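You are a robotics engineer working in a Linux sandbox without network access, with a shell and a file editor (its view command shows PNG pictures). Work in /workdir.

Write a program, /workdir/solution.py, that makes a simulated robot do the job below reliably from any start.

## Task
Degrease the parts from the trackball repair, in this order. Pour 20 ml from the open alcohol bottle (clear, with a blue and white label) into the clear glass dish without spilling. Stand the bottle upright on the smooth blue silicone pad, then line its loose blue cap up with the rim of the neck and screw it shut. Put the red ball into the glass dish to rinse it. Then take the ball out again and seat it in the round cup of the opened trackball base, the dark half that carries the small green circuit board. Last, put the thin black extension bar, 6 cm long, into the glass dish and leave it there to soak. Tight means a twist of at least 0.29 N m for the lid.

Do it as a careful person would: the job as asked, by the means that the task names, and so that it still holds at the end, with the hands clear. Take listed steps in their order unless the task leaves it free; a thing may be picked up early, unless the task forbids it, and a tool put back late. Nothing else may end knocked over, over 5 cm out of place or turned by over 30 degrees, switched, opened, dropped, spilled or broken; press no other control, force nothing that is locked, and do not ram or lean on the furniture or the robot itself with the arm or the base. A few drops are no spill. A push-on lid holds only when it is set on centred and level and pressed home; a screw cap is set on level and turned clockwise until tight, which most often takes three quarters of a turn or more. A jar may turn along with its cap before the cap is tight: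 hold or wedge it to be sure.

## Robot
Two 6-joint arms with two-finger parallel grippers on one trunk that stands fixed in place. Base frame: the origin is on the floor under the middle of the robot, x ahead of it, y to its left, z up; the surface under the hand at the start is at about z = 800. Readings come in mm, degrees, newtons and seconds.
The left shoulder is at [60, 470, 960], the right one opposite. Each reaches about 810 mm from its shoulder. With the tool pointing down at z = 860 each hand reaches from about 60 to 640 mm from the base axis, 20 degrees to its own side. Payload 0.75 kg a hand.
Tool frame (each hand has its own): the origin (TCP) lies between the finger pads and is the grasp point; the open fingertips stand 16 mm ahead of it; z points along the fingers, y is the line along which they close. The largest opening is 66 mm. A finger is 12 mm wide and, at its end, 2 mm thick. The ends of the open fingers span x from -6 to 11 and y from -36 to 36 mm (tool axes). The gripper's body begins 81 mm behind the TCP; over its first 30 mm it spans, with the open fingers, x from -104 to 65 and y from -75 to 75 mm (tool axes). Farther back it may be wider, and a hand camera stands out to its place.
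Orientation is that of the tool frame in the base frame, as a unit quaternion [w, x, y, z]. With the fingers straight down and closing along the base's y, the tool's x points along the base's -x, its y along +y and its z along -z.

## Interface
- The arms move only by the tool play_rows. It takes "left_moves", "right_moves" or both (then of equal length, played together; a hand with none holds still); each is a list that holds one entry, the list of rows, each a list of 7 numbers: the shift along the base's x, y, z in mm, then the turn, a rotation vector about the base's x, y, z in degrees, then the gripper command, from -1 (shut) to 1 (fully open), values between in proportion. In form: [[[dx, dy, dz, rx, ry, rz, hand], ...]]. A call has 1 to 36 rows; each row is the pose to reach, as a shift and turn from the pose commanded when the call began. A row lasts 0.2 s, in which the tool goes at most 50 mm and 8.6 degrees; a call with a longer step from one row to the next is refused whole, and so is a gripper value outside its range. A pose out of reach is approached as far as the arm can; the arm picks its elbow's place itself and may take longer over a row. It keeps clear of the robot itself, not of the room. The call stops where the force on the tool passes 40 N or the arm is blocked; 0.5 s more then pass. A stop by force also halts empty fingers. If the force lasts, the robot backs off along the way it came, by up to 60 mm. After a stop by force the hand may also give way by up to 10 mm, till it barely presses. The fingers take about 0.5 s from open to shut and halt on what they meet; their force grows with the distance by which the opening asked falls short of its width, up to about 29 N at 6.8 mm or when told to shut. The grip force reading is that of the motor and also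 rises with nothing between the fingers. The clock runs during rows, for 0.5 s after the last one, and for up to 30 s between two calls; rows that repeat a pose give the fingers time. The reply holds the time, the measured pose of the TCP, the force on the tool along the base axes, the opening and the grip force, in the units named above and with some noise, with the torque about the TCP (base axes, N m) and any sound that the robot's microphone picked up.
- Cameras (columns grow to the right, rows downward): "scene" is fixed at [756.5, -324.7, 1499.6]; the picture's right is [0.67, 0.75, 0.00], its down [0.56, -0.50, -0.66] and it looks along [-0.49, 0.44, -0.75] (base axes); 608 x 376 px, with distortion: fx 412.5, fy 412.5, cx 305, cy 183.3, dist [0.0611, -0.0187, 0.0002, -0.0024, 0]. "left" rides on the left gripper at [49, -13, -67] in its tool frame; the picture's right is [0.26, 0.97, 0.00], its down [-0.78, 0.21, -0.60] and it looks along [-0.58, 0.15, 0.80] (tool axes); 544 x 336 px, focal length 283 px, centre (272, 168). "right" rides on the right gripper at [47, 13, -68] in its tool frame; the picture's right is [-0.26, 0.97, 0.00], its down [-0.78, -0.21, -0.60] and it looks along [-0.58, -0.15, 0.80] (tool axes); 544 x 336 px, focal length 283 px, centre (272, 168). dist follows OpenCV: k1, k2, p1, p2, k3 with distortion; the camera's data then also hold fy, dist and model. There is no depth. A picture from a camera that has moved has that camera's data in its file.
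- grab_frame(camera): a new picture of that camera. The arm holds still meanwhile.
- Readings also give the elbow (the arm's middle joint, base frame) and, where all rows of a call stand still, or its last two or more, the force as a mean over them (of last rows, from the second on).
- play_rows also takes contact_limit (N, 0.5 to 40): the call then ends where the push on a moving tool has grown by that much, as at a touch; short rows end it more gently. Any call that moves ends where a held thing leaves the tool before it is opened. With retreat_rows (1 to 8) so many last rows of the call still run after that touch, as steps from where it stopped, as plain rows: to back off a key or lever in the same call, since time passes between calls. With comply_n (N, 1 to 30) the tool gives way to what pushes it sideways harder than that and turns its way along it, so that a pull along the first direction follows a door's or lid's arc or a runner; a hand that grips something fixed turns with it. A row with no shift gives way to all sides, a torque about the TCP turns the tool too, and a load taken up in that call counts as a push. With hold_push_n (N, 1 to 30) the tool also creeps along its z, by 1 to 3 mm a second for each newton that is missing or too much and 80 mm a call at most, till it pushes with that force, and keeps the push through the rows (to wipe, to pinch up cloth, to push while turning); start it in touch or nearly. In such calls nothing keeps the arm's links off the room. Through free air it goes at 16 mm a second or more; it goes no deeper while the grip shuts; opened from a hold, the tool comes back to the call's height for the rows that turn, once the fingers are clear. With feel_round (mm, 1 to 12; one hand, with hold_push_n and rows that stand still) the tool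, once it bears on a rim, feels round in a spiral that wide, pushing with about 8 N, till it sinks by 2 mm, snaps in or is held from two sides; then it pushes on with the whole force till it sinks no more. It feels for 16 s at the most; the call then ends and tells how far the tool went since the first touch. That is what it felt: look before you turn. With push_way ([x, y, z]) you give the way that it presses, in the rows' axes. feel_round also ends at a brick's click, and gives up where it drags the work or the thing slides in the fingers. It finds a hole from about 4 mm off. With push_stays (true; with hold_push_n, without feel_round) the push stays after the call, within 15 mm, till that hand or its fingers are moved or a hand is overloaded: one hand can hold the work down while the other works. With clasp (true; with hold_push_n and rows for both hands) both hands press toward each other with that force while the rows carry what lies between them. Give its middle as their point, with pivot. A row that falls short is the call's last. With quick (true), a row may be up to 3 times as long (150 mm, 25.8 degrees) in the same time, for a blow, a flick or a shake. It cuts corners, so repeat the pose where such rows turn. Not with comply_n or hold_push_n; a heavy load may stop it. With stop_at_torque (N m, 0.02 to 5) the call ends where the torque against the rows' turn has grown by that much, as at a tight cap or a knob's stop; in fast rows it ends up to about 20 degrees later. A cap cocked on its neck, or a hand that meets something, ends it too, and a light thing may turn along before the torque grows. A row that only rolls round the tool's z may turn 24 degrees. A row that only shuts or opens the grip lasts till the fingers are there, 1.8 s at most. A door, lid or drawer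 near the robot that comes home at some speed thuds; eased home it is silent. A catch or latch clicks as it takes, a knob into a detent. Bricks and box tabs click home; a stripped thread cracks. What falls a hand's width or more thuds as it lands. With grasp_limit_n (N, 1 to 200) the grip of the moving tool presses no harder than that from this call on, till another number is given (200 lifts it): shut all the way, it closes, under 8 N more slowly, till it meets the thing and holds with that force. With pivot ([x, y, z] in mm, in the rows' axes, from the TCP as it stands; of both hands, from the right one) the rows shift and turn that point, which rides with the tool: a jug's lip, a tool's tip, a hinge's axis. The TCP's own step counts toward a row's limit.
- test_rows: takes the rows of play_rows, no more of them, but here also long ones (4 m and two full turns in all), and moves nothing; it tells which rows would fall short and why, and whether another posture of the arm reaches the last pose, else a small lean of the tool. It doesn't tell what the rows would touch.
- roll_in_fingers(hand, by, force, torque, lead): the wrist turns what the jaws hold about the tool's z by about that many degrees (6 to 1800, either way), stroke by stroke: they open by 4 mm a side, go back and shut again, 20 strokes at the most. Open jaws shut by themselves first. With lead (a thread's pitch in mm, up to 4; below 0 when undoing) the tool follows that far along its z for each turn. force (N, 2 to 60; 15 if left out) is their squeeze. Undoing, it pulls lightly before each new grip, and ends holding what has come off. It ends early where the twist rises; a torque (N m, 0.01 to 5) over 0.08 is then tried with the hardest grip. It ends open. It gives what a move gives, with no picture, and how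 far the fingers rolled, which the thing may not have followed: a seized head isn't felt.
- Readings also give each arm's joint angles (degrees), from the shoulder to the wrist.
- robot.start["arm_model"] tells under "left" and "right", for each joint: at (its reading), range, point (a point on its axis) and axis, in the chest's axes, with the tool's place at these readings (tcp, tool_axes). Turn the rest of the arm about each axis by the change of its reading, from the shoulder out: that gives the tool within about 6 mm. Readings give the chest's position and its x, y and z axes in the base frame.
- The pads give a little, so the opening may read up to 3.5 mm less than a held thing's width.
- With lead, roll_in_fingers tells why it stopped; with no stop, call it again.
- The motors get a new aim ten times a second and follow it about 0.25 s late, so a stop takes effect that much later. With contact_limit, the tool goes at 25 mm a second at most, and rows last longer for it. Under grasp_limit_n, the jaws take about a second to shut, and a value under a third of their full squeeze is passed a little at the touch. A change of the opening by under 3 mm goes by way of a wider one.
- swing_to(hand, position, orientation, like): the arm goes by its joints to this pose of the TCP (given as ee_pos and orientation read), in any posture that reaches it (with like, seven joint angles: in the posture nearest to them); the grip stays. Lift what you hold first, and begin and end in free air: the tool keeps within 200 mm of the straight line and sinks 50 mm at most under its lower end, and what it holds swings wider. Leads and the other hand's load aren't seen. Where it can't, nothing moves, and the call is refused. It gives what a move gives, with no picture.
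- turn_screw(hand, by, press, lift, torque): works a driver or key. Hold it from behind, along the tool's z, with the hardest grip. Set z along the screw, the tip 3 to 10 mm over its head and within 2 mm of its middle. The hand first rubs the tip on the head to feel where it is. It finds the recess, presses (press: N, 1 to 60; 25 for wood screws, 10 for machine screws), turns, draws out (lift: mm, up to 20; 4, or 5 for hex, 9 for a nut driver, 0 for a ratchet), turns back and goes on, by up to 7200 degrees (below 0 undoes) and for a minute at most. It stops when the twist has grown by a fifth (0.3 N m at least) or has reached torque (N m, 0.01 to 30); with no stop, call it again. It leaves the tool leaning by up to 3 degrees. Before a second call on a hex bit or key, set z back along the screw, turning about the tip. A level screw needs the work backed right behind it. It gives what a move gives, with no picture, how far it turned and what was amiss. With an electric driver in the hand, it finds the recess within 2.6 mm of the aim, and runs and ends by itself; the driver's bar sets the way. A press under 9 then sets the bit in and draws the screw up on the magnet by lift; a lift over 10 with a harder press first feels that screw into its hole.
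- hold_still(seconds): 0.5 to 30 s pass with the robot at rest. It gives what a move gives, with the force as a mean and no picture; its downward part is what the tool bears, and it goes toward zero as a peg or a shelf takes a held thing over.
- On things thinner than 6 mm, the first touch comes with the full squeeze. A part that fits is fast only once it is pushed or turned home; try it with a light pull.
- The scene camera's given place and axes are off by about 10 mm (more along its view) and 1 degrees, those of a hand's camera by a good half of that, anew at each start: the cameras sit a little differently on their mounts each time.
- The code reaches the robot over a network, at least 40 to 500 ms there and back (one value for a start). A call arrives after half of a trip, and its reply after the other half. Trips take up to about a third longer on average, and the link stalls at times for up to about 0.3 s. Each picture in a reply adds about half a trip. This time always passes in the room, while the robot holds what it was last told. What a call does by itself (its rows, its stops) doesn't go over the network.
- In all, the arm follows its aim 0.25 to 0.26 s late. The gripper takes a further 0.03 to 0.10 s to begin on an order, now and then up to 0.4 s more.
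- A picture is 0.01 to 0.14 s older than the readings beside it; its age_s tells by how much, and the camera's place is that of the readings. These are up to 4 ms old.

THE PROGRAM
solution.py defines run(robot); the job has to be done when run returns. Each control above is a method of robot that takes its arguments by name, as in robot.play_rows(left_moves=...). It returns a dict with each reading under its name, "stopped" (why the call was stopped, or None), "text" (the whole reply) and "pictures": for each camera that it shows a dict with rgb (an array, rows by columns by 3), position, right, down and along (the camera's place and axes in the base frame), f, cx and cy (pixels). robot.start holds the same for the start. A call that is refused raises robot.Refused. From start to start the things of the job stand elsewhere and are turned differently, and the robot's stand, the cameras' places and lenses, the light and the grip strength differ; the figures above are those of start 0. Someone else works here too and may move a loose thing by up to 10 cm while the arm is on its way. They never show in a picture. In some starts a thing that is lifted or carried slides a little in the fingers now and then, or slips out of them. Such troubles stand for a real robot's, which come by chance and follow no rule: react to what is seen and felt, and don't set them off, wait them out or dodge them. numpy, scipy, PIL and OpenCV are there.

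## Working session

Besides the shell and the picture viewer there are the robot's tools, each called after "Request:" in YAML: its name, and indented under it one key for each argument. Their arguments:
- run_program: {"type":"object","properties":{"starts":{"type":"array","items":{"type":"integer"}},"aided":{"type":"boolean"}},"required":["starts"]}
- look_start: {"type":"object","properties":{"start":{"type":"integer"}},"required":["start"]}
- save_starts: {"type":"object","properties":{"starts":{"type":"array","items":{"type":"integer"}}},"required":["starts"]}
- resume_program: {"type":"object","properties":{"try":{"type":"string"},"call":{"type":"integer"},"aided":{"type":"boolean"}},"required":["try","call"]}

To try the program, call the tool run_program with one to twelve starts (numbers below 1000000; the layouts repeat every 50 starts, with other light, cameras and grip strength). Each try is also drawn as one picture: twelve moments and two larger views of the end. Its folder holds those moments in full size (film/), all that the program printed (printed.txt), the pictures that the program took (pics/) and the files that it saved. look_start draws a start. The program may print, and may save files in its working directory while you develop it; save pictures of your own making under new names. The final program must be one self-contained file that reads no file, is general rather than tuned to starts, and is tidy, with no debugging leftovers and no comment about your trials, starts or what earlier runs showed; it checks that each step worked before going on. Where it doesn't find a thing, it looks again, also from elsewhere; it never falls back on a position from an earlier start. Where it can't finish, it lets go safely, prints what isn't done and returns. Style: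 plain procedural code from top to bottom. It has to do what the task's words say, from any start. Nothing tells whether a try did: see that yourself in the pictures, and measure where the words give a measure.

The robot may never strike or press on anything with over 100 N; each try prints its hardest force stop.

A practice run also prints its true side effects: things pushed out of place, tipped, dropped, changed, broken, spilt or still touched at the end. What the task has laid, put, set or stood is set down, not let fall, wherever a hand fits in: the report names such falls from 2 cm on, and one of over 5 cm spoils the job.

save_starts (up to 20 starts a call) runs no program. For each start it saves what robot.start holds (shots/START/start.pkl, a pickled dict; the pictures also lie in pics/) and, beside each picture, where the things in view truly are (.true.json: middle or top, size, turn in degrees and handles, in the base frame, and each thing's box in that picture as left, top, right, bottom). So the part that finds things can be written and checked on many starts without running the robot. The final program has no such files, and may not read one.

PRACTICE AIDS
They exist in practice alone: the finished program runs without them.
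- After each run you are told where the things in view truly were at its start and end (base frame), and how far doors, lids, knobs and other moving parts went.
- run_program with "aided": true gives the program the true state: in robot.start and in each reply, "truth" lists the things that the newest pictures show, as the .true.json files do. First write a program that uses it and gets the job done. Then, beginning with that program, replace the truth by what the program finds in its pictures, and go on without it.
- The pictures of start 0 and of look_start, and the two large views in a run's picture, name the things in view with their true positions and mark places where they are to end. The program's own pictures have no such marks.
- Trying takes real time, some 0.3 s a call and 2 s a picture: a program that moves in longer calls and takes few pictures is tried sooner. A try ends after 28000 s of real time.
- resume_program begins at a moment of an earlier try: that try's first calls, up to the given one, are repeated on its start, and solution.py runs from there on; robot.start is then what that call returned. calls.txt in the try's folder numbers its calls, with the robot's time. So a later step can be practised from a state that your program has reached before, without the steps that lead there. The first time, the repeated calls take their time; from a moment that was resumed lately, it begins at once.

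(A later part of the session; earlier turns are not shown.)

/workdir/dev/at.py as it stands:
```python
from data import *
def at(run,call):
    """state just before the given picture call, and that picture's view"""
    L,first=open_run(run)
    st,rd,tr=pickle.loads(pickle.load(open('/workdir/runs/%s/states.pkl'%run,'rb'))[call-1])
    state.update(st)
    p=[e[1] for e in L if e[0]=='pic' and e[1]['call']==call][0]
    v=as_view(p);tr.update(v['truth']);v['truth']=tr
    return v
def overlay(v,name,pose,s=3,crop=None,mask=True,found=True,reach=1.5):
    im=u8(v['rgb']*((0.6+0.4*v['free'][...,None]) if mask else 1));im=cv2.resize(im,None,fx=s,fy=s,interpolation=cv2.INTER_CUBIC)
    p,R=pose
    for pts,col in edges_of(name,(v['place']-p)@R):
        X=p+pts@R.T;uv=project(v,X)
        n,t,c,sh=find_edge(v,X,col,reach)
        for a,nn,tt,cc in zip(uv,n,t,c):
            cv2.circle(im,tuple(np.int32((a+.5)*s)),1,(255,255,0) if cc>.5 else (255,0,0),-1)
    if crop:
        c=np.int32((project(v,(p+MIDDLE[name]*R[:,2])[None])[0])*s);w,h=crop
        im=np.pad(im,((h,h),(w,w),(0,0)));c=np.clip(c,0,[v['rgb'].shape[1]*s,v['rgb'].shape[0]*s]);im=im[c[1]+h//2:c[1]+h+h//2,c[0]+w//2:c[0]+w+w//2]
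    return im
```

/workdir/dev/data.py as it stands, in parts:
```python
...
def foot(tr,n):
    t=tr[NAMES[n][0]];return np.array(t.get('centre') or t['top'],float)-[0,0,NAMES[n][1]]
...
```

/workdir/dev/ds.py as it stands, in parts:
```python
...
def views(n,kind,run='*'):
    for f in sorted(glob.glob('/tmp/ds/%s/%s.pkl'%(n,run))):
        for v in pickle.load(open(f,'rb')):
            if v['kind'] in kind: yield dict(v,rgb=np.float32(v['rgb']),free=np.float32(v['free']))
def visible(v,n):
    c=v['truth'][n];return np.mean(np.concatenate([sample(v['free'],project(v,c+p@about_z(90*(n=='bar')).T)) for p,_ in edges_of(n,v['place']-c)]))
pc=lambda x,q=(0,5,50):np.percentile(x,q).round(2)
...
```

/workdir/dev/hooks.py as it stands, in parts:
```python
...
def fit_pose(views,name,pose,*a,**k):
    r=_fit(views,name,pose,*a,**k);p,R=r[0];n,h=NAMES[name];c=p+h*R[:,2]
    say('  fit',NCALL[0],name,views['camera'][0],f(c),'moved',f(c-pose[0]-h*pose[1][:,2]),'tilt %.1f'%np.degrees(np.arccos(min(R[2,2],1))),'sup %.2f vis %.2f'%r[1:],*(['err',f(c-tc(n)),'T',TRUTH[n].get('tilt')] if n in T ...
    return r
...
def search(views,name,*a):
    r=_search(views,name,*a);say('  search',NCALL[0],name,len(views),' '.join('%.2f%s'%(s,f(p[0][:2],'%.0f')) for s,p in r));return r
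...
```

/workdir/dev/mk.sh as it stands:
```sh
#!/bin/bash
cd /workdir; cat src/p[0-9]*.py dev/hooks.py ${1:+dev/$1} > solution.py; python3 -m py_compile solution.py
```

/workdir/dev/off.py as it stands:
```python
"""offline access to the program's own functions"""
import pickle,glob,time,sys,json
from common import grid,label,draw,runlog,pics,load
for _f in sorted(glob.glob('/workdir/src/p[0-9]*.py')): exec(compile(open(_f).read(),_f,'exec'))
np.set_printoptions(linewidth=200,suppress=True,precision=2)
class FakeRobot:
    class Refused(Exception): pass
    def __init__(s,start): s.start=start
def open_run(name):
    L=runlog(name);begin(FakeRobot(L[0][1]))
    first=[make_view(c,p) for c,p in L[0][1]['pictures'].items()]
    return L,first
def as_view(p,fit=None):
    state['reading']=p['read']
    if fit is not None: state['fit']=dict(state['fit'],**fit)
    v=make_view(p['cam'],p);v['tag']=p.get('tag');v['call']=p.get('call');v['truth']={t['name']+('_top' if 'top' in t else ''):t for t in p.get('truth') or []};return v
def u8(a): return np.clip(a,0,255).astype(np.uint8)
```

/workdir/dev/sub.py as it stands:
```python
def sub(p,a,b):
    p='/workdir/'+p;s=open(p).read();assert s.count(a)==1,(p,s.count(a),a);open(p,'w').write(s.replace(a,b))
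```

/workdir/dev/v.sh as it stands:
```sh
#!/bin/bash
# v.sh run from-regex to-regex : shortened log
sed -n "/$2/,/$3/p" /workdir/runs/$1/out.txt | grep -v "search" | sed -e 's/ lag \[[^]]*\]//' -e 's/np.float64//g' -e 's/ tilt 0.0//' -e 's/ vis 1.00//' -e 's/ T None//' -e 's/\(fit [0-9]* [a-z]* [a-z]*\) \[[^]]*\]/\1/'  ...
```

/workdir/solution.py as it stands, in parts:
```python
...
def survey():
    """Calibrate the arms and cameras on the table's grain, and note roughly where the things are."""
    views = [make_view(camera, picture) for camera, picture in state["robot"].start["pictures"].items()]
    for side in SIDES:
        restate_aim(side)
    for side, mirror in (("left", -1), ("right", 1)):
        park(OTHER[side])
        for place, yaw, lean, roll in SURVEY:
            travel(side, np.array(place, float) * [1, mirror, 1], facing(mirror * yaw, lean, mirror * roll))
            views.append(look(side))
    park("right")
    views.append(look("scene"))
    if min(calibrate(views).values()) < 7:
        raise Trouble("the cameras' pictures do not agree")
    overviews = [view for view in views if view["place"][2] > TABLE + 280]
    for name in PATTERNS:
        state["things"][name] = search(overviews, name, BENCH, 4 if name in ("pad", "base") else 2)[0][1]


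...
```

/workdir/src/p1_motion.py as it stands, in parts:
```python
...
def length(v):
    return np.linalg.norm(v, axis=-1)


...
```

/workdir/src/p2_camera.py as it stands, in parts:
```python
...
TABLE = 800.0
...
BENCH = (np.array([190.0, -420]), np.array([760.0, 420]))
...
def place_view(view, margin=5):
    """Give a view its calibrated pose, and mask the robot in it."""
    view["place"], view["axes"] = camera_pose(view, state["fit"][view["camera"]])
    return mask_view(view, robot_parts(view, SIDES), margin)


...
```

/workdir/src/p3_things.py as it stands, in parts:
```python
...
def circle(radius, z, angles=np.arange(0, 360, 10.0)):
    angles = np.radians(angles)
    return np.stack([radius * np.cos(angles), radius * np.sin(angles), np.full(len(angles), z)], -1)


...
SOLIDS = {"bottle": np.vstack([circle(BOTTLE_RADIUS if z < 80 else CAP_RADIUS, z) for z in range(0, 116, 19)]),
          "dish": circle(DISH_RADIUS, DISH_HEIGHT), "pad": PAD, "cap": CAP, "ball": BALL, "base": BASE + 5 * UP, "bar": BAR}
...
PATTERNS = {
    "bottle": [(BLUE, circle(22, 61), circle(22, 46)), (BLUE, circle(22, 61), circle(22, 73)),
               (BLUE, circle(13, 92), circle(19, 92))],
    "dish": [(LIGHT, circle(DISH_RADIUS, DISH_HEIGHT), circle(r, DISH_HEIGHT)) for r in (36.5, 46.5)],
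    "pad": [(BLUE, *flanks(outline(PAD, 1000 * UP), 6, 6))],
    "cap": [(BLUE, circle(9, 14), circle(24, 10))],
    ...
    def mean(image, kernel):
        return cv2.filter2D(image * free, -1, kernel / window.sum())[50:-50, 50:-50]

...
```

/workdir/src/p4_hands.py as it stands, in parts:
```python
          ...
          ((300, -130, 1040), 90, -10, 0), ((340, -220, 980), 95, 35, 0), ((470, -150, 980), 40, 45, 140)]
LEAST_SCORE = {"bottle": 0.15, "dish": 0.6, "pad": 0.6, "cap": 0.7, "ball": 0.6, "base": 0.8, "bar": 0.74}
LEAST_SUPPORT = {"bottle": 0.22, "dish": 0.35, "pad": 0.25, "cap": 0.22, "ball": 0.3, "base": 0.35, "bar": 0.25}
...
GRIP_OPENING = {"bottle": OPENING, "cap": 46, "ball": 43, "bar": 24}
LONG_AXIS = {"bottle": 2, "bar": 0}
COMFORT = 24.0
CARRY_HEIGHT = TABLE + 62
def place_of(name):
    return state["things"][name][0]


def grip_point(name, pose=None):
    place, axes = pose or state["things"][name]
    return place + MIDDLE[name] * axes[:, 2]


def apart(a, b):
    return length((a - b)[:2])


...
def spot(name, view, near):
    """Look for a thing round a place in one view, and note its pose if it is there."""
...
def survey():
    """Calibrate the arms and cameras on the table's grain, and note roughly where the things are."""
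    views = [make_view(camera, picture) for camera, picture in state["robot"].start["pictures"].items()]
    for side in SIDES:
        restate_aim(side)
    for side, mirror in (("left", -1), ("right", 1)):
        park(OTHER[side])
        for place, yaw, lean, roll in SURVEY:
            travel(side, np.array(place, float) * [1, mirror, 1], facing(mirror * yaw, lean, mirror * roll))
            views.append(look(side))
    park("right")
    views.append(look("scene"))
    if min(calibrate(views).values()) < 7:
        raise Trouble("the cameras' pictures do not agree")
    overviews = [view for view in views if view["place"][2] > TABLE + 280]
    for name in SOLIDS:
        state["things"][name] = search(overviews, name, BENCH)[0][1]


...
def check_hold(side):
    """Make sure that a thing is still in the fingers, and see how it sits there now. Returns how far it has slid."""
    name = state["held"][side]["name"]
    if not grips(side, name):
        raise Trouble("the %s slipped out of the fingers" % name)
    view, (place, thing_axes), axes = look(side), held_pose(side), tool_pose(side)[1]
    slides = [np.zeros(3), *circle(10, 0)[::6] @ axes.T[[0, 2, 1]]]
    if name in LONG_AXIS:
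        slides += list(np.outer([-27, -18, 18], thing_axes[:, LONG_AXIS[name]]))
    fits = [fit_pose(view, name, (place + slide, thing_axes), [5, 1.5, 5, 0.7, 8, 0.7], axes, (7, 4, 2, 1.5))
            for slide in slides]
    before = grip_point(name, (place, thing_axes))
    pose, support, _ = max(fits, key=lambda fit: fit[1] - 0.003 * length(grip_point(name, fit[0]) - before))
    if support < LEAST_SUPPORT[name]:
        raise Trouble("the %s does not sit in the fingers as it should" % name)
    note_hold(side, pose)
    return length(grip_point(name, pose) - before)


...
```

```bash
cd /workdir/dev && cat > /tmp/ed.py <<'EOF'
import sys,re;sys.path.insert(0,'/workdir/dev')
from sub import sub
P='src/p4_hands.py'
sub(P,'''    slides = [np.zeros(3), *circle(10, 0)[::6] @ axes.T[[0, 2, 1]]]
    if name in LONG_AXIS:
        slides += list(np.outer([-27, -18, 18], thing_axes[:, LONG_AXIS[name]]))
    fits = [fit_pose(view, name, (place + slide, thing_axes), [5, 1.5, 5, 0.7, 8, 0.7], axes, (7, 4, 2, 1.5))
            for slide in slides]
    before = grip_point(name, (place, thing_axes))
    pose, support, _ = max(fits, key=lambda fit: fit[1] - 0.003 * length(grip_point(name, fit[0]) - before))
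''','''    lengthwise = np.outer([-18, -27, 18], thing_axes[:, 0 if name == "bar" else 2])
    fits = []
    for slide in [np.zeros(3), *circle(10, 0)[::6] @ axes.T[[0, 2, 1]], *lengthwise]:
        fits.append(fit_pose(view, name, (place + slide, thing_axes), [5, 1.5, 5, 0.7, 8, 0.7], axes, (7, 4, 2, 1.5)))
        if fits[-1][1] > 0.4:
            break
    pose, support, _ = max(fits, key=lambda fit: fit[1])
''')
sub(P,'length(grip_point(name, pose) - before)\n','length(grip_point(name, pose) - grip_point(name, (place, thing_axes)))\n')
sub(P,'LONG_AXIS = {"bottle": 2, "bar": 0}\n','')
EOF
python3 /tmp/ed.py
cat > t.py <<'EOF'
from ds import *
import off
# bar: survey search + spot
for r in sorted(x.split('/')[-1] for x in glob.glob('/workdir/runs/021*'))[:8]:
    L,first=open_run(r);P=[e[1] for e in L if e[0]=='pic'];fit=P[-1]['fit']
    V=[as_view(p,fit) for p in P if p['tag']=='survey'];V=[place_view(v) for v in first]+V
    c=foot({t['name']:t for t in L[0][1]['truth']},'bar');t0=time.time()
    O=[v for v in V if v['place'][2]>TABLE+280]
    a=search(O,'bar',BENCH);t1=time.time()-t0;b=search(V[-1:],'bar',BENCH)
    print(r,len(O),'%.1fs'%t1,[('%.2f'%s,int(apart(p[0],c))) for s,p in a],'scene',[('%.2f'%s,int(apart(p[0],c))) for s,p in b],flush=True)
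o=[]
for v in views('bar',['spot']):
    if v['camera']=='scene' or visible(v,'bar')<.9: continue
    c=v['truth']['bar'];ok=spot('bar',v,c+[20,20,0]);o.append([ok,apart(place_of('bar'),c)])
o=np.array(o);print(len(o),o[:,0].mean(),pc(o[o[:,0]>0,1],(50,95,100)))
EOF
python3 t.py; python3 ev.py dish base
```

```text
021_start0 8 28.4s [('0.82', 6), ('0.50', 88), ('0.49', 450)] scene [('0.87', 5), ('0.67', 229), ('0.62', 246)]
021_start1 8 29.7s [('0.83', 9), ('0.55', 243), ('0.46', 310)] scene [('0.87', 8), ('0.69', 232), ('0.66', 252)]
021_start13 8 30.7s [('0.76', 2), ('0.50', 336), ('0.47', 289)] scene [('0.82', 1), ('0.74', 230), ('0.60', 162)]
021_start14 8 30.6s [('0.76', 6), ('0.47', 95), ('0.46', 239)] scene [('0.85', 6), ('0.68', 228), ('0.64', 279)]
021_start15 8 33.4s [('0.83', 4), ('0.49', 312), ('0.48', 99)] scene [('0.89', 4), ('0.60', 94), ('0.60', 312)]
021_start16 8 31.7s [('0.73', 5), ('0.48', 239), ('0.47', 231)] scene [('0.84', 6), ('0.72', 230), ('0.59', 72)]
021_start17 9 35.2s [('0.76', 5), ('0.48', 392), ('0.45', 89)] scene [('0.85', 5), ('0.64', 224), ('0.64', 93)]
021_start19 8 33.6s [('0.72', 3), ('0.50', 90), ('0.50', 159)] scene [('0.87', 3), ('0.73', 175), ('0.65', 62)]
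34 1.0 [3.89 9.34 9.43]
dish spot 129 score [0.78 0.97 1.  ] sup [0.76 0.83 0.94] vis [0.81 1.   1.  ] wrong [0.09 0.13 0.15] moved [0.6 0.6 0.3] ['021/14:400', '021/14:63', '021/14:372']
dish confirm 80 score [1. 1. 1.] sup [0.04 0.57 0.78] vis [0.22 0.25 0.61] wrong [0.13 0.36 0.71] moved [0.5 0.6 0.2] ['019/5:483', '019/5:513', '020/3:83']
base spot 34 score [0.78 0.82 0.94] sup [0.46 0.47 0.64] vis [1. 1. 1.] wrong [0.2  0.31 0.32] moved [2.  1.3 0.3] ['020/10:254', '021/16:287', '020/18:315']
base confirm 18 score [1. 1. 1.] sup [0.53 0.54 0.7 ] vis [0.32 0.66 1.  ] wrong [0.23 0.29 0.31] moved [1.5 1.3 0.4] ['020/3:315', '021/16:303', '021/6:334']
```

```bash
cd /workdir/dev && python3 - <<'EOF'
from sub import sub
sub('src/p4_hands.py','for name in SOLIDS:','for name in PATTERNS:')
import glob,re,numpy as np
from collections import defaultdict
S=defaultdict(list)
for f in glob.glob('/workdir/runs/02[01]*/out.txt'):
    for l in open(f):
        w=l.split()
        if w and w[0]=='search' and w[3]=='1': S[w[2]].append([float(x) for x in re.findall(r'(-?\d\.\d\d)\[',l)])
for n,v in S.items(): v=np.array(v);print(n,len(v),np.percentile(v[:,0],(0,5,50)),np.percentile(v[:,1],(50,95,100)))
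EOF
./mk.sh
```

```text
bottle 147 [0.27  0.303 0.41 ] [0.24  0.317 0.34 ]
pad 42 [0.49  0.675 0.96 ] [0.46  0.499 0.51 ]
dish 112 [0.78 0.99 1.  ] [0.27   0.3345 0.37  ]
cap 17 [0.87 0.91 0.99] [0.64  0.718 0.75 ]
ball 339 [0. 0. 1.] [0.3  0.54 0.59]
base 29 [0.78  0.814 0.93 ] [0.67 0.73 0.74]
bar 32 [0.88   0.9065 0.99  ] [0.9    0.9745 0.99  ]
```

```bash
cd /workdir/dev && sed -i 's/"base": 0.8, "bar": 0.74/"base": 0.76, "bar": 0.74/' ../src/p4_hands.py && ./mk.sh
```

```text
(no output)
```

Request:
run_program:
  starts: [2,16,19,20,22,23]
  aided: true

```text
start 2: the program ran to its end; ended at 652 s after 358 calls; force stops 0; side effects: none; picture: runs/022_start2/film.png
truly, at the start (base frame, mm): alcohol bottle middle [313.0, -44.0, 854.0], turned -7.0 degrees; glass dish middle [348.0, -249.0, 811.0], turned -26.0 degrees; blue silicone pad top [420.0, 100.0, 803.0], turned -90.0 degrees; red trackball ball middle [500.0, -240.0, 824.0], turned -90.0 degrees; trackball's ball cup top [591.0, -5.0, 807.0], turned -90.0 degrees; black extension bar middle [558.0, -100.0, 807.0], turned -90.0 degrees; blue silicone pad middle [420.0, 100.0, 801.0], turned -90.0 degrees; lid middle [460.0, -30.0, 808.0], turned -90.0 degrees; battery test button middle [512.0, -300.0, 819.0], slid to -0.0 (shut 0.0, open 2.0); small white dish middle [500.0, -240.0, 810.0], turned -90.0 degrees; battery tester middle [550.0, -300.0, 816.0], turned -90.0 degrees; cooling fan rotor middle [560.0, -440.0, 810.0], turned to -0.0 degrees (shut 0.0, open 360.0); small cooling fan middle [560.0, -440.0, 809.0], turned -90.0 degrees; trackball base middle [614.0, -21.0, 814.0], turned -90.0 degrees
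truly, at the end (base frame, mm): alcohol bottle middle [413.0, 91.0, 857.0], turned -11.0 degrees; glass dish middle [347.0, -251.0, 811.0], turned -26.0 degrees; blue silicone pad top [421.0, 100.0, 803.0], turned -90.0 degrees; red trackball ball middle [591.0, -5.0, 824.0], turned -45.0 degrees; trackball's ball cup top [591.0, -5.0, 807.0], turned -90.0 degrees; black extension bar middle [350.0, -249.0, 808.0], turned -123.0 degrees; lid middle [413.0, 91.0, 907.0], turned -18.0 degrees; battery test button middle [512.0, -300.0, 819.0], slid to -0.0 (shut 0.0, open 2.0); small white dish middle [500.0, -240.0, 810.0], turned -90.0 degrees; battery tester middle [550.0, -300.0, 816.0], turned -90.0 degrees; cooling fan rotor middle [560.0, -440.0, 810.0], turned to -0.0 degrees (shut 0.0, open 360.0); small cooling fan middle [560.0, -440.0, 809.0], turned -90.0 degrees; blue silicone pad middle [421.0, 100.0, 801.0], turned -90.0 degrees; charge button middle [540.0, -600.0, 825.0], slid to -0.0 (shut 0.0, open 2.0)
truly, parts that move: battery test button slides from 0 (shut) to 2 (open) mm: -0 at the start, -0 to -0 on the way, -0 at the end; cooling fan rotor turns from 0 (shut) to 360 (open) degrees: -0 at the start, -0 to -0 on the way, -0 at the end; charge button slides from 0 (shut) to 2 (open) mm: -0 at the start, -0 to -0 on the way, -0 at the end; scroll wheel turns from 0 (shut) to 360 (open) degrees: 0 at the start, 0 to 0 on the way, 0 at the end; battery tester contact slides from 0 (shut) to 3 (open) mm: -0 at the start, -0 to -0 on the way, -0 at the end; crocodile clip jaw turns from 0 (shut) to 24 (open) degrees: -0 at the start, -0 to -0 on the way, -0 at the end; near board screw turns from 0 (shut) to 360 (open) degrees: 360 at the start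, 360 to 360 on the way, 360 at the end; button board screw turns from 0 (shut) to 360 (open) degrees: 360 at the start, 360 to 360 on the way, 360 at the end
Poured 20.0 ml.
The job is done.

start 16: the program ran to its end; ended at 801 s after 388 calls; force stops 0; side effects: none; picture: runs/022_start16/film.png
truly, at the start (base frame, mm): alcohol bottle middle [384.0, 23.0, 854.0], turned -126.0 degrees; glass dish middle [381.0, -149.0, 811.0], turned -125.0 degrees; blue silicone pad top [420.0, 150.0, 803.0], turned -90.0 degrees; red trackball ball middle [500.0, -190.0, 824.0], turned -90.0 degrees; trackball's ball cup top [591.0, 45.0, 807.0], turned -90.0 degrees; black extension bar middle [558.0, -50.0, 807.0], turned -90.0 degrees; blue silicone pad middle [420.0, 150.0, 801.0], turned -90.0 degrees; lid middle [460.0, 20.0, 808.0], turned -90.0 degrees; small white dish middle [500.0, -190.0, 810.0], turned -90.0 degrees; battery test button middle [512.0, -250.0, 819.0], slid to -0.0 (shut 0.0, open 2.0); battery tester middle [550.0, -250.0, 816.0], turned -90.0 degrees; trackball base middle [614.0, 29.0, 814.0], turned -90.0 degrees
truly, at the end (base frame, mm): alcohol bottle middle [403.0, 127.0, 857.0], turned -120.0 degrees; glass dish middle [382.0, -148.0, 811.0], turned -125.0 degrees; blue silicone pad top [420.0, 150.0, 803.0], turned -90.0 degrees; red trackball ball middle [591.0, 45.0, 824.0], turned -90.0 degrees; trackball's ball cup top [591.0, 45.0, 807.0], turned -90.0 degrees; black extension bar middle [379.0, -150.0, 808.0], turned -74.0 degrees; lid middle [403.0, 127.0, 907.0], turned 12.0 degrees; battery test button middle [512.0, -250.0, 819.0], slid to -0.0 (shut 0.0, open 2.0); blue silicone pad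 middle [420.0, 150.0, 801.0], turned -90.0 degrees; cooling fan rotor middle [560.0, -390.0, 810.0], turned to -0.0 degrees (shut 0.0, open 360.0); small cooling fan middle [560.0, -390.0, 809.0], turned -90.0 degrees; small white dish middle [500.0, -190.0, 810.0], turned -90.0 degrees; charge button middle [540.0, -550.0, 825.0], slid to -0.0 (shut 0.0, open 2.0); battery tester middle [550.0, -250.0, 816.0], turned -90.0 degrees; battery charger middle [570.0, -530.0, 819.0], turned -90.0 degrees
truly, parts that move: battery test button slides from 0 (shut) to 2 (open) mm: -0 at the start, -0 to -0 on the way, -0 at the end; cooling fan rotor turns from 0 (shut) to 360 (open) degrees: -0 at the start, -0 to -0 on the way, -0 at the end; charge button slides from 0 (shut) to 2 (open) mm: -0 at the start, -0 to -0 on the way, -0 at the end; scroll wheel turns from 0 (shut) to 360 (open) degrees: 0 at the start, 0 to 0 on the way, 0 at the end; crocodile clip jaw turns from 0 (shut) to 24 (open) degrees: -0 at the start, -0 to -0 on the way, -0 at the end; battery tester contact slides from 0 (shut) to 3 (open) mm: -0 at the start, -0 to -0 on the way, -0 at the end; button board screw turns from 0 (shut) to 360 (open) degrees: 360 at the start, 360 to 360 on the way, 360 at the end; red tactile button slides from 0 (shut) to 0 (open) mm: -0 at the start, -0 to -0 on the way, -0 at the end
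Setback: the bottle slid in the fingers.
Poured 19.7 ml.
The job is done.

start 19: the program ran to its end; ended at 692 s after 361 calls; force stops 0; side effects: none; picture: runs/022_start19/film.png
truly, at the start (base frame, mm): alcohol bottle middle [350.0, -104.0, 854.0], turned -132.0 degrees; glass dish middle [447.0, -60.0, 811.0], turned -9.0 degrees; blue silicone pad top [420.0, 150.0, 803.0], turned -90.0 degrees; red trackball ball middle [500.0, -190.0, 824.0], turned -90.0 degrees; trackball's ball cup top [591.0, 45.0, 807.0], turned -90.0 degrees; black extension bar middle [558.0, -50.0, 807.0], turned -90.0 degrees; blue silicone pad middle [420.0, 150.0, 801.0], turned -90.0 degrees; lid middle [460.0, 20.0, 808.0], turned -90.0 degrees; trackball base middle [614.0, 29.0, 814.0], turned -90.0 degrees; small white dish middle [500.0, -190.0, 810.0], turned -90.0 degrees; battery test button middle [512.0, -250.0, 819.0], slid to -0.0 (shut 0.0, open 2.0); green grid mat middle [651.0, 99.0, 801.0], turned -90.0 degrees; battery tester contact middle [548.0, -250.0, 828.0], slid to -0.0 (shut 0.0, open 3.0); crocodile clip jaw middle [685.0, 147.0, 816.0], turned to -0.0 degrees (shut 0.0, open 24.0); steel crocodile clip middle [685.0, 149.0, 813.0], turned -90.0 degrees; small nut socket middle [685.0, 178.0, 815.0], turned -90.0 degrees
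truly, at the end (base frame, mm): alcohol bottle middle [412.0, 139.0, 857.0], turned -120.0 degrees; glass dish middle [447.0, -60.0, 811.0], turned -9.0 degrees; blue silicone pad top [420.0, 150.0, 803.0], turned -90.0 degrees; red trackball ball middle [586.0, 44.0, 824.0], turned -37.0 degrees; trackball's ball cup top [586.0, 44.0, 807.0], turned -88.0 degrees; black extension bar middle [449.0, -59.0, 808.0], turned -13.0 degrees; lid middle [412.0, 139.0, 907.0], turned 41.0 degrees; battery test button middle [512.0, -250.0, 819.0], slid to -0.0 (shut 0.0, open 2.0); blue silicone pad middle [420.0, 150.0, 801.0], turned -90.0 degrees; cooling fan rotor middle [560.0, -390.0, 810.0], turned to -0.0 degrees (shut 0.0, open 360.0); battery tester contact middle [548.0, -250.0, 828.0], slid to -0.0 (shut 0.0, open 3.0); small cooling fan middle [560.0, -390.0, 809.0], turned -90.0 degrees; small white dish middle [500.0, -190.0, 810.0], turned -90.0 degrees; battery tester middle [550.0, -250.0, 816.0], turned -90.0 degrees; battery charger middle [570.0, -530.0, 819.0], turned -90.0 degrees
truly, parts that move: battery test button slides from 0 (shut) to 2 (open) mm: -0 at the start, -0 to -0 on the way, -0 at the end; battery tester contact slides from 0 (shut) to 3 (open) mm: -0 at the start, -0 to -0 on the way, -0 at the end; crocodile clip jaw turns from 0 (shut) to 24 (open) degrees: -0 at the start, -0 to -0 on the way, -0 at the end; cooling fan rotor turns from 0 (shut) to 360 (open) degrees: -0 at the start, -0 to -0 on the way, -0 at the end; scroll wheel turns from 0 (shut) to 360 (open) degrees: 0 at the start, 0 to 0 on the way, 0 at the end; red tactile button slides from 0 (shut) to 0 (open) mm: -0 at the start, -0 to -0 on the way, -0 at the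 end; button board screw turns from 0 (shut) to 360 (open) degrees: 360 at the start, 360 to 360 on the way, 360 at the end; right silver button slides from 0 (shut) to 0 (open) mm: -0 at the start, -0 to -0 on the way, -0 at the end
Poured 22.2 ml.
The job is done.

start 20: the program ran to its end; ended at 920 s after 526 calls; force stops 0; side effects: dip dish was pushed out of place; picture: runs/022_start20/film.png
truly, at the start (base frame, mm): alcohol bottle middle [324.0, 168.0, 854.0], turned 163.0 degrees; glass dish middle [388.0, -176.0, 811.0], turned -90.0 degrees; blue silicone pad top [420.0, 200.0, 803.0], turned -90.0 degrees; red trackball ball middle [500.0, -140.0, 824.0], turned -90.0 degrees; trackball's ball cup top [591.0, 95.0, 807.0], turned -90.0 degrees; black extension bar middle [558.0, 0.0, 807.0], turned -90.0 degrees; small white dish middle [500.0, -140.0, 810.0], turned -90.0 degrees; battery test button middle [512.0, -200.0, 819.0], slid to -0.0 (shut 0.0, open 2.0); blue silicone pad middle [420.0, 200.0, 801.0], turned -90.0 degrees; battery tester contact middle [548.0, -200.0, 828.0], slid to -0.0 (shut 0.0, open 3.0); battery tester middle [550.0, -200.0, 816.0], turned -90.0 degrees; lid middle [460.0, 70.0, 808.0], turned -90.0 degrees; cooling fan rotor middle [560.0, -340.0, 810.0], turned to -0.0 degrees (shut 0.0, open 360.0); small cooling fan middle [560.0, -340.0, 809.0], turned -90.0 degrees; grey and purple screwdriver middle [645.0, -34.0, 814.0], turned 97.0 degrees; steel screw dish middle [665.0, -235.0, 809.0], turned -90.0 degrees
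truly, at the end (base frame, mm): alcohol bottle middle [403.0, 181.0, 857.0], turned 148.0 degrees; glass dish middle [431.0, -109.0, 811.0], turned -110.0 degrees; blue silicone pad top [420.0, 200.0, 803.0], turned -90.0 degrees; red trackball ball middle [592.0, 95.0, 824.0], turned -93.0 degrees; trackball's ball cup top [592.0, 95.0, 807.0], turned -90.0 degrees; black extension bar middle [434.0, -112.0, 808.0], turned 4.0 degrees; lid middle [403.0, 181.0, 907.0], turned 11.0 degrees; blue silicone pad middle [420.0, 200.0, 801.0], turned -90.0 degrees; charge button middle [540.0, -500.0, 825.0], slid to -0.0 (shut 0.0, open 2.0); battery test button middle [512.0, -200.0, 819.0], slid to -0.0 (shut 0.0, open 2.0); cooling fan rotor middle [560.0, -340.0, 810.0], turned to -0.0 degrees (shut 0.0, open 360.0); left charger contact middle [568.0, -466.0, 834.0], slid to -0.0 (shut 0.0, open 3.0); small cooling fan middle [560.0, -340.0, 809.0], turned -90.0 degrees; right charger contact middle [568.0, -494.0, 834.0], slid to -0.0 (shut 0.0, open 3.0); battery tester contact middle [548.0, -200.0, 828.0], slid to -0.0 (shut 0.0, open 3.0); battery charger middle [570.0, -480.0, 819.0], turned -90.0 degrees
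truly, parts that move: battery test button slides from 0 (shut) to 2 (open) mm: -0 at the start, -0 to -0 on the way, -0 at the end; battery tester contact slides from 0 (shut) to 3 (open) mm: -0 at the start, -0 to -0 on the way, -0 at the end; cooling fan rotor turns from 0 (shut) to 360 (open) degrees: -0 at the start, -0 to -0 on the way, -0 at the end; charge button slides from 0 (shut) to 2 (open) mm: -0 at the start, -0 to -0 on the way, -0 at the end; left charger contact slides from 0 (shut) to 3 (open) mm: -0 at the start, -0 to -0 on the way, -0 at the end; right charger contact slides from 0 (shut) to 3 (open) mm: -0 at the start, -0 to -0 on the way, -0 at the end; scroll wheel turns from 0 (shut) to 360 (open) degrees: 0 at the start, 0 to 0 on the way, 0 at the end; crocodile clip jaw turns from 0 (shut) to 24 (open) degrees: -0 at the start, -0 to -0 on the way, -0 at the end
Poured 18.8 ml.
Setback: the right arm was stopped.
Setback: no hand can get there.
Setback: no hand can get there.
The job is done.

start 22: the program ran to its end; ended at 659 s after 363 calls; force stops 0; side effects: none; picture: runs/022_start22/film.png
truly, at the start (base frame, mm): alcohol bottle middle [368.0, 44.0, 854.0], turned 12.0 degrees; glass dish middle [326.0, -118.0, 811.0], turned -31.0 degrees; blue silicone pad top [420.0, 150.0, 803.0], turned -90.0 degrees; red trackball ball middle [500.0, -190.0, 824.0], turned -90.0 degrees; trackball's ball cup top [591.0, 45.0, 807.0], turned -90.0 degrees; black extension bar middle [558.0, -50.0, 807.0], turned -90.0 degrees; blue silicone pad middle [420.0, 150.0, 801.0], turned -90.0 degrees; lid middle [460.0, 20.0, 808.0], turned -90.0 degrees; small white dish middle [500.0, -190.0, 810.0], turned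 -90.0 degrees; battery test button middle [512.0, -250.0, 819.0], slid to -0.0 (shut 0.0, open 2.0); battery tester middle [550.0, -250.0, 816.0], turned -90.0 degrees; trackball base middle [614.0, 29.0, 814.0], turned -90.0 degrees; cooling fan rotor middle [560.0, -390.0, 810.0], turned to -0.0 degrees (shut 0.0, open 360.0); small cooling fan middle [560.0, -390.0, 809.0], turned -90.0 degrees; green grid mat middle [651.0, 99.0, 801.0], turned -90.0 degrees; grey and purple screwdriver middle [645.0, -84.0, 814.0], turned 97.0 degrees
truly, at the end (base frame, mm): alcohol bottle middle [411.0, 141.0, 857.0], turned 8.0 degrees; glass dish middle [327.0, -118.0, 811.0], turned -30.0 degrees; blue silicone pad top [420.0, 150.0, 803.0], turned -90.0 degrees; red trackball ball middle [591.0, 45.0, 824.0], turned 28.0 degrees; trackball's ball cup top [591.0, 45.0, 807.0], turned -90.0 degrees; black extension bar middle [329.0, -116.0, 808.0], turned -108.0 degrees; lid middle [411.0, 141.0, 907.0], turned -17.0 degrees; battery test button middle [512.0, -250.0, 819.0], slid to -0.0 (shut 0.0, open 2.0); blue silicone pad middle [420.0, 150.0, 801.0], turned -90.0 degrees; cooling fan rotor middle [560.0, -390.0, 810.0], turned to -0.0 degrees (shut 0.0, open 360.0); small white dish middle [500.0, -190.0, 810.0], turned -90.0 degrees; small cooling fan middle [560.0, -390.0, 809.0], turned -90.0 degrees; battery tester middle [550.0, -250.0, 816.0], turned -90.0 degrees; battery charger middle [570.0, -530.0, 819.0], turned -90.0 degrees
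truly, parts that move: battery test button slides from 0 (shut) to 2 (open) mm: -0 at the start, -0 to -0 on the way, -0 at the end; cooling fan rotor turns from 0 (shut) to 360 (open) degrees: -0 at the start, -0 to -0 on the way, -0 at the end; crocodile clip jaw turns from 0 (shut) to 24 (open) degrees: -0 at the start, -0 to -0 on the way, -0 at the end; scroll wheel turns from 0 (shut) to 360 (open) degrees: 0 at the start, 0 to 0 on the way, 0 at the end; battery tester contact slides from 0 (shut) to 3 (open) mm: -0 at the start, -0 to -0 on the way, -0 at the end; button board screw turns from 0 (shut) to 360 (open) degrees: 360 at the start, 360 to 360 on the way, 360 at the end; right silver button slides from 0 (shut) to 0 (open) mm: -0 at the start, -0 to -0 on the way, -0 at the end; left silver button slides from 0 (shut) to 0 (open) mm: -0 at the start, -0 to -0 on the way, -0 at the end
Poured 20.8 ml.
The job is done.

start 23: the program ran to its end; ended at 674 s after 356 calls; force stops 0; side effects: none; picture: runs/022_start23/film.png
truly, at the start (base frame, mm): alcohol bottle middle [331.0, -127.0, 854.0], turned -90.0 degrees; glass dish middle [439.0, -66.0, 811.0], turned -52.0 degrees; blue silicone pad top [420.0, 150.0, 803.0], turned -90.0 degrees; red trackball ball middle [500.0, -190.0, 824.0], turned -90.0 degrees; trackball's ball cup top [591.0, 45.0, 807.0], turned -90.0 degrees; black extension bar middle [558.0, -50.0, 807.0], turned -90.0 degrees; blue silicone pad middle [420.0, 150.0, 801.0], turned -90.0 degrees; lid middle [460.0, 20.0, 808.0], turned -90.0 degrees; small white dish middle [500.0, -190.0, 810.0], turned -90.0 degrees; battery test button middle [512.0, -250.0, 819.0], slid to -0.0 (shut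 0.0, open 2.0); battery tester middle [550.0, -250.0, 816.0], turned -90.0 degrees; trackball base middle [614.0, 29.0, 814.0], turned -90.0 degrees; grey and purple screwdriver middle [645.0, -84.0, 814.0], turned 97.0 degrees; cooling fan rotor middle [560.0, -390.0, 810.0], turned to -0.0 degrees (shut 0.0, open 360.0); small cooling fan middle [560.0, -390.0, 809.0], turned -90.0 degrees; green grid mat middle [651.0, 99.0, 801.0], turned -90.0 degrees
truly, at the end (base frame, mm): alcohol bottle middle [416.0, 143.0, 857.0], turned -82.0 degrees; glass dish middle [439.0, -66.0, 811.0], turned -52.0 degrees; blue silicone pad top [420.0, 150.0, 803.0], turned -90.0 degrees; red trackball ball middle [591.0, 45.0, 824.0], turned 11.0 degrees; trackball's ball cup top [591.0, 45.0, 807.0], turned -90.0 degrees; black extension bar middle [437.0, -68.0, 808.0], turned -73.0 degrees; lid middle [416.0, 143.0, 907.0], turned -14.0 degrees; battery test button middle [512.0, -250.0, 819.0], slid to -0.0 (shut 0.0, open 2.0); blue silicone pad middle [420.0, 150.0, 801.0], turned -90.0 degrees; cooling fan rotor middle [560.0, -390.0, 810.0], turned to -0.0 degrees (shut 0.0, open 360.0); small cooling fan middle [560.0, -390.0, 809.0], turned -90.0 degrees; small white dish middle [500.0, -190.0, 810.0], turned -90.0 degrees; battery tester middle [550.0, -250.0, 816.0], turned -90.0 degrees; battery charger middle [570.0, -530.0, 819.0], turned -90.0 degrees
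truly, parts that move: battery test button slides from 0 (shut) to 2 (open) mm: -0 at the start, -0 to -0 on the way, -0 at the end; cooling fan rotor turns from 0 (shut) to 360 (open) degrees: -0 at the start, -0 to -0 on the way, -0 at the end; crocodile clip jaw turns from 0 (shut) to 24 (open) degrees: -0 at the start, -0 to -0 on the way, -0 at the end; scroll wheel turns from 0 (shut) to 360 (open) degrees: 0 at the start, 0 to 0 on the way, 0 at the end; battery tester contact slides from 0 (shut) to 3 (open) mm: -0 at the start, -0 to -0 on the way, -0 at the end; button board screw turns from 0 (shut) to 360 (open) degrees: 360 at the start, 360 to 360 on the way, 360 at the end; red tactile button slides from 0 (shut) to 0 (open) mm: -0 at the start, -0 to -0 on the way, -0 at the end; far board screw turns from 0 (shut) to 360 (open) degrees: 360 at the start, 360 to 360 on the way, 360 at the end
Poured 18.0 ml.
The job is done.
```

```bash
cd /workdir/dev; python3 s.py 022; for r in 2 16 19 20 22 23; do echo "-- $r: $(grep -h level ../runs/022_start$r/out.txt | awk '{printf "%s:%s@%s ", substr($3,2), $4, substr($6,1,4)}') $(grep -h '< measure_fill' ../runs/022_start$r/out.txt | awk '{printf "%.1f ", $3}')"; done; grep -h keys ../runs/022_start2/out.txt | head -1 | cut -c1-400
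```

```text
== 022_start2 Poured 20.0 ml. The job is done.  79.08 kin 78.40
== 022_start16 Poured 19.7 ml. The job is done.  79.33 kin 78.94
   TROUBLE 77 take_bottle the bottle slid in the fingers <= fit 77 bottle r moved [0.4 1.5 2.1] tilt 1.5 sup 0.50 vis 0.66 err [2.3 3.6 -0.4] T 1
== 022_start19 Poured 22.2 ml. The job is done.  79.31 kin 78.85
   moved: 307 carry trackball base [-3  0  0]
== 022_start20 Poured 18.8 ml. The job is done.  79.45 kin 79.86
   !! 421 play_rows stopped in row 4 (right hand): the held thing left the tool; the commanded pose is now the measured one {'stopped in row 4 (right hand)': 'the held thing left the tool; the commanded  <= fit 416 bar r moved [1.3 -0.6 -0.1] sup 0.61 err [-0.8 -2.8 -0.6] T 90
   TROUBLE 421 soak_bar the right arm was stopped <= fit 416 bar r moved [1.3 -0.6 -0.1] sup 0.61 err [-0.8 -2.8 -0.6] T 90
   TROUBLE 447 soak_bar no hand can get there <= room 0.0 None choose move_bar
   repeats [('soak_bar no hand can get there', 2)]
   moved: 382 carry glass dish [43 67  0]
== 022_start22 Poured 20.8 ml. The job is done.  79.18 kin 78.65
== 022_start23 Poured 18.0 ml. The job is done.  79.27 kin 78.95
-- 2: 22.9:6.4@81.3 24.2:5.9@81.3 25.5:5.9@81.2 26.8:8.3@81.2 28.2:9.3@82.0 29.5:6.9@81.9 30.8:12.3@81.9 32.1:13.7@81.9 33.4:11.3@82.5 34.7:12.3@82.4 36.0:13.7@82.4 37.3:15.2@82.4 38.5:17.2@82.9 39.8:17.2@82.9 41.1:17.6@82.8 42.4:18.1@82.8 43.6:16.2@83.4 44.9:19.1@83.4 46.2:18.6@83.4 47.5:17.2@83.4 48.8:0.0@84.2 50.1:20.6@84.2  78.6 58.6 
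-- 16: 03.4:5.9@81.3 05.1:6.4@81.3 06.7:6.4@81.3 08.5:6.4@81.8 10.2:6.4@81.7 11.9:6.4@81.6 13.6:13.7@82.5 15.3:14.2@82.5 17.0:15.7@82.5 18.6:18.1@82.8 20.2:17.6@82.9 21.9:18.1@82.9 23.5:18.6@83.3 25.2:19.1@83.3 26.9:22.1@83.3  78.6 78.8 58.9 
-- 19: 99.4:0.0@81.4 00.8:0.0@81.4 02.3:0.0@81.4 03.7:0.0@81.4 05.1:10.3@81.9 06.4:8.3@82.0 07.9:11.3@82.0 09.3:12.7@82.0 10.6:11.8@82.0 12.0:9.3@82.0 13.5:0.0@82.0 14.9:12.7@82.0 16.4:0.0@82.7 17.8:14.7@82.7 19.2:16.2@82.6 20.7:16.7@82.6 22.2:18.6@83.3 23.6:18.6@83.3 25.0:19.1@83.3 26.3:18.1@83.3 27.7:18.6@83.9 29.1:19.6@83.9  79.1 56.9 
-- 20: 97.1:0.0@81.9 98.3:6.9@81.9 99.5:6.4@81.9 00.6:12.3@81.9 01.7:12.7@82.1 02.8:11.3@82.1 04.0:11.8@82.1 05.1:12.3@82.1 06.4:12.3@82.9 07.6:15.2@82.9 08.7:14.7@82.9 09.9:15.7@82.9 11.1:16.7@83.3 12.2:17.6@83.3 13.4:17.6@83.2 14.5:18.1@83.2 15.6:19.1@83.6 16.7:20.1@83.6 29.8:12.7@64.6 29.8:12.7@64.6 29.8:12.3@64.6 43.0:15.7@81.7 44.1:14.7@81.7 45.3:13.2@81.5 46.4:14.7@81.5 47.7:12.7@82.1 48.9:14.2@82.1 50.0:13.2@82.0 51.2:12.7@82.0 52.4:15.7@82.7 53.6:13.7@82.7 54.8:13.7@82.7 55.9:13.7@82.7 57.0:13.7@83.0 58.1:14.7@83.0 59.3:14.2@83.0 60.4:14.2@83.0 61.7:17.2@83.9  77.2 59.4 58.3 
-- 22: 09.5:0.0@81.2 10.7:0.0@81.2 11.9:0.0@81.2 13.2:6.9@81.2 14.5:7.8@82.0 15.7:6.4@82.0 16.9:8.3@82.0 18.1:8.3@82.0 19.2:9.8@82.2 20.4:10.8@82.2 21.7:8.8@82.2 22.9:8.8@82.2 24.0:10.8@82.8 25.2:13.7@82.8 26.4:12.3@82.8 27.6:16.2@82.8 28.9:15.7@83.0 30.1:18.1@83.0 31.3:19.1@83.0 32.5:20.6@83.0  79.1 58.3 
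-- 23: 11.4:0.0@81.4 13.2:5.9@81.4 14.6:0.0@81.4 16.3:0.0@82.1 17.8:12.3@82.1 19.3:13.7@82.0 20.8:10.8@82.0 22.2:14.7@82.4 23.7:14.2@82.4 25.2:12.7@82.4 26.7:13.2@82.4 28.1:14.2@82.8 29.6:17.2@82.7 31.1:17.6@82.7 32.6:17.6@82.7 34.2:18.1@83.2 35.7:18.1@83.2 37.1:18.1@83.2 38.7:18.1@83.2 40.0:19.1@83.7 41.6:18.6@83.5 43.1:18.6@83.6  78.6 60.5 
keys ['stopped', 'text', 'taken', 'truth', 'pictures']
```

```bash
cd /workdir/dev && ./v.sh 022_start20 rinse_ball 'clear_hands' 200 | head -70; cat tr.py
```

```text
> 334 556.7 rinse_ball
  fit 337 dish r moved [1.0 -0.6 -0.1] sup 0.96 err [-1.7 -1.5 -0.1] T 0
  fit 340 ball r moved [0.5 -2.2 -0.0] sup 0.91 err [-1.5 -2.2 -2.0] T 0
  room 0.0 None move_ball rinse_ball
  room 12.1 left move_ball rinse_ball
> grasp right ball lean 0 swing 0
  fit 343 ball r moved [0.2 0.1 -0.2] sup 0.92 err [-1.4 -2.1 -2.2] T 0
  fit 345 ball r moved [0.3 0.2 -0.2] sup 0.78 err [-1.1 -1.9 -2.3] T 0
  @ 347  right [497.9 -142.8 830.2] err [-0.6 -0.6 -1.8] [-0.0 0.0 -0.1] q [37 47 60 1 73 1] F [0.5 -0.2 6.3] M [0.22 -0.11 0.01] gap 32.2
    ball[500 -141 824]/1/-90.0
> 348 583.2 carry right
  fit 350 dish r moved [-0.2 -0.5 -0.1] sup 0.92 vis 0.50 err [-1.9 -2.0 -0.3] T 0
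  fit 352 ball r moved [-0.2 -1.1 0.8] tilt 1.4 sup 0.94 vis 0.50 err [-1.5 -1.8 -0.5] T 1
  @ 355  right [384.3 -177.8 828.0] q [42 27 97 1 55 1] F [-2.4 -2.2 7.5] M [-0.04 0.14 -0.04] gap 32.2
< release ball[387 -176 821]/1/-85.0 -> ball[387 -176 821]/1/-85.0
  fit 362 dish r moved [0.3 0.2 -0.1] sup 0.96 err [-1.7 -1.8 -0.1] T 0
  fit 365 ball r moved [-0.0 -3.5 0.0] sup 0.95 err [-1.9 -1.6 1.0] T 1
> 365 608.8 seat_ball
  fit 368 base r moved [0.8 -0.9 -0.2] sup 0.46 err [-4.2 -3.9 -0.2]
  fit 371 ball r moved [2.3 -2.1 0.0] sup 0.91 err [-1.6 -1.6 1.0] T 1
  room 18.5 right move_ball seat_ball
  room 0.0 None move_ball seat_ball
  room 5.7 left move_ball seat_ball
  room 20.5 left move_ball seat_ball
> grasp left ball lean 41 swing 0
  fit 376 ball l moved [-1.0 -0.5 -0.4] sup 0.94 err [-2.6 -2.1 0.6] T 1
  fit 378 ball l moved [0.1 -0.0 0.2] sup 0.86 err [-2.5 -2.2 0.8] T 1
  @ 380  left [380.4 -172.2 828.2] err [-2.1 -0.5 -1.4] [0.3 0.0 0.1] q [-65 63 39 4 36 -1] F [-15.9 30.0 3.1] M [-0.35 -0.22 -0.02] gap 32.2
    ball[386 -177 821]/2/-85.0
> 381 643.2 carry left
  room 12.2 left carry w
  fit 383 base l moved [0.4 2.3 -0.0] sup 0.71 err [-3.7 -1.6 -0.2]
  fit 385 ball l moved [-0.3 -1.9 -0.5] tilt 6.4 sup 0.57 vis 0.66 err [-2.1 -3.0 -0.5] T 6
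  @ 388  left [585.4 102.5 841.7] q [-27 48 69 -49 38 80] F [2.3 -2.3 4.7] M [0.10 0.07 -0.20] gap 32.2
< release ball[590 96 836]/6/-92.0 -> ball[591 95 824]/7/-93.0
  fit 395 base l moved [3.5 -1.7 -0.2] sup 0.77 err [-2.2 -3.2 -0.2]
  fit 399 ball l moved [-2.9 -0.4 -0.0] sup 0.48 err [1.8 -8.0 -2.0] T 7
> 399 685.4 soak_bar
  fit 405 dish r moved [0.4 -0.6 -0.3] sup 0.88 err [-2.3 -1.4 -0.3] T 0
  fit 411 bar r moved [-0.8 0.1 0.0] sup 0.72 err [-1.8 -1.9 -0.3] T 90
> grasp right bar lean 35 swing -22
  fit 414 bar r moved [-0.3 -0.3 -0.2] sup 0.80 err [-2.1 -2.2 -0.4] T 90
  fit 416 bar r moved [1.3 -0.6 -0.1] sup 0.61 err [-0.8 -2.8 -0.6] T 90
  @ 420  right [552.5 -4.5 823.4] err [1.9 2.3 5.6] [0.9 -0.4 0.1] q [43 54 55 -1 35 28] F [10.1 11.1 8.5] M [0.08 -0.16 0.06] gap 6.3
    bar[557 2 807]/90/-81.0
  !! 421 play_rows stopped in row 4 (right hand): the held thing left the tool; the commanded pose is now the measured one {'stopped in row 4 (right hand)': 'the held thing left the tool; the commande
  TROUBLE 421 soak_bar the right arm was stopped
> 421 739.2 clear_hands
"""tr.py run first last side name... : calibrated tool pose, force and truth per call"""
from at import *
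run,a,b,side=sys.argv[1],int(sys.argv[2]),int(sys.argv[3]),sys.argv[4]
L,_=open_run(run);S=pickle.load(open('/workdir/runs/%s/states.pkl'%run,'rb'))
for c in range(a,b+1):
    st,rd,tr=pickle.loads(S[c]);state.update(st);state['reading']=rd
    if L[c][0]=='pic': continue
    p,R=tool_pose(side);e=state['aim'][side][0]-read_pose(side)[0]
    print(c,len(L[c][1].get(side+'_moves',[[]])[0]),np.round(p,1),'aim-',np.round(e,1),'F',np.round(rd[side+'_wrist_force']).astype(int),'g',gap(side),*['%s %s/%s/%s'%(n,np.int32(tr[NAMES[n][0]].get('centre') or tr[NAMES[n][0]]['top']),tr[NAMES[n][0]].get('tilt'),tr[NAMES[n][0]].get('yaw')) for n in sys.argv[5:]])
```

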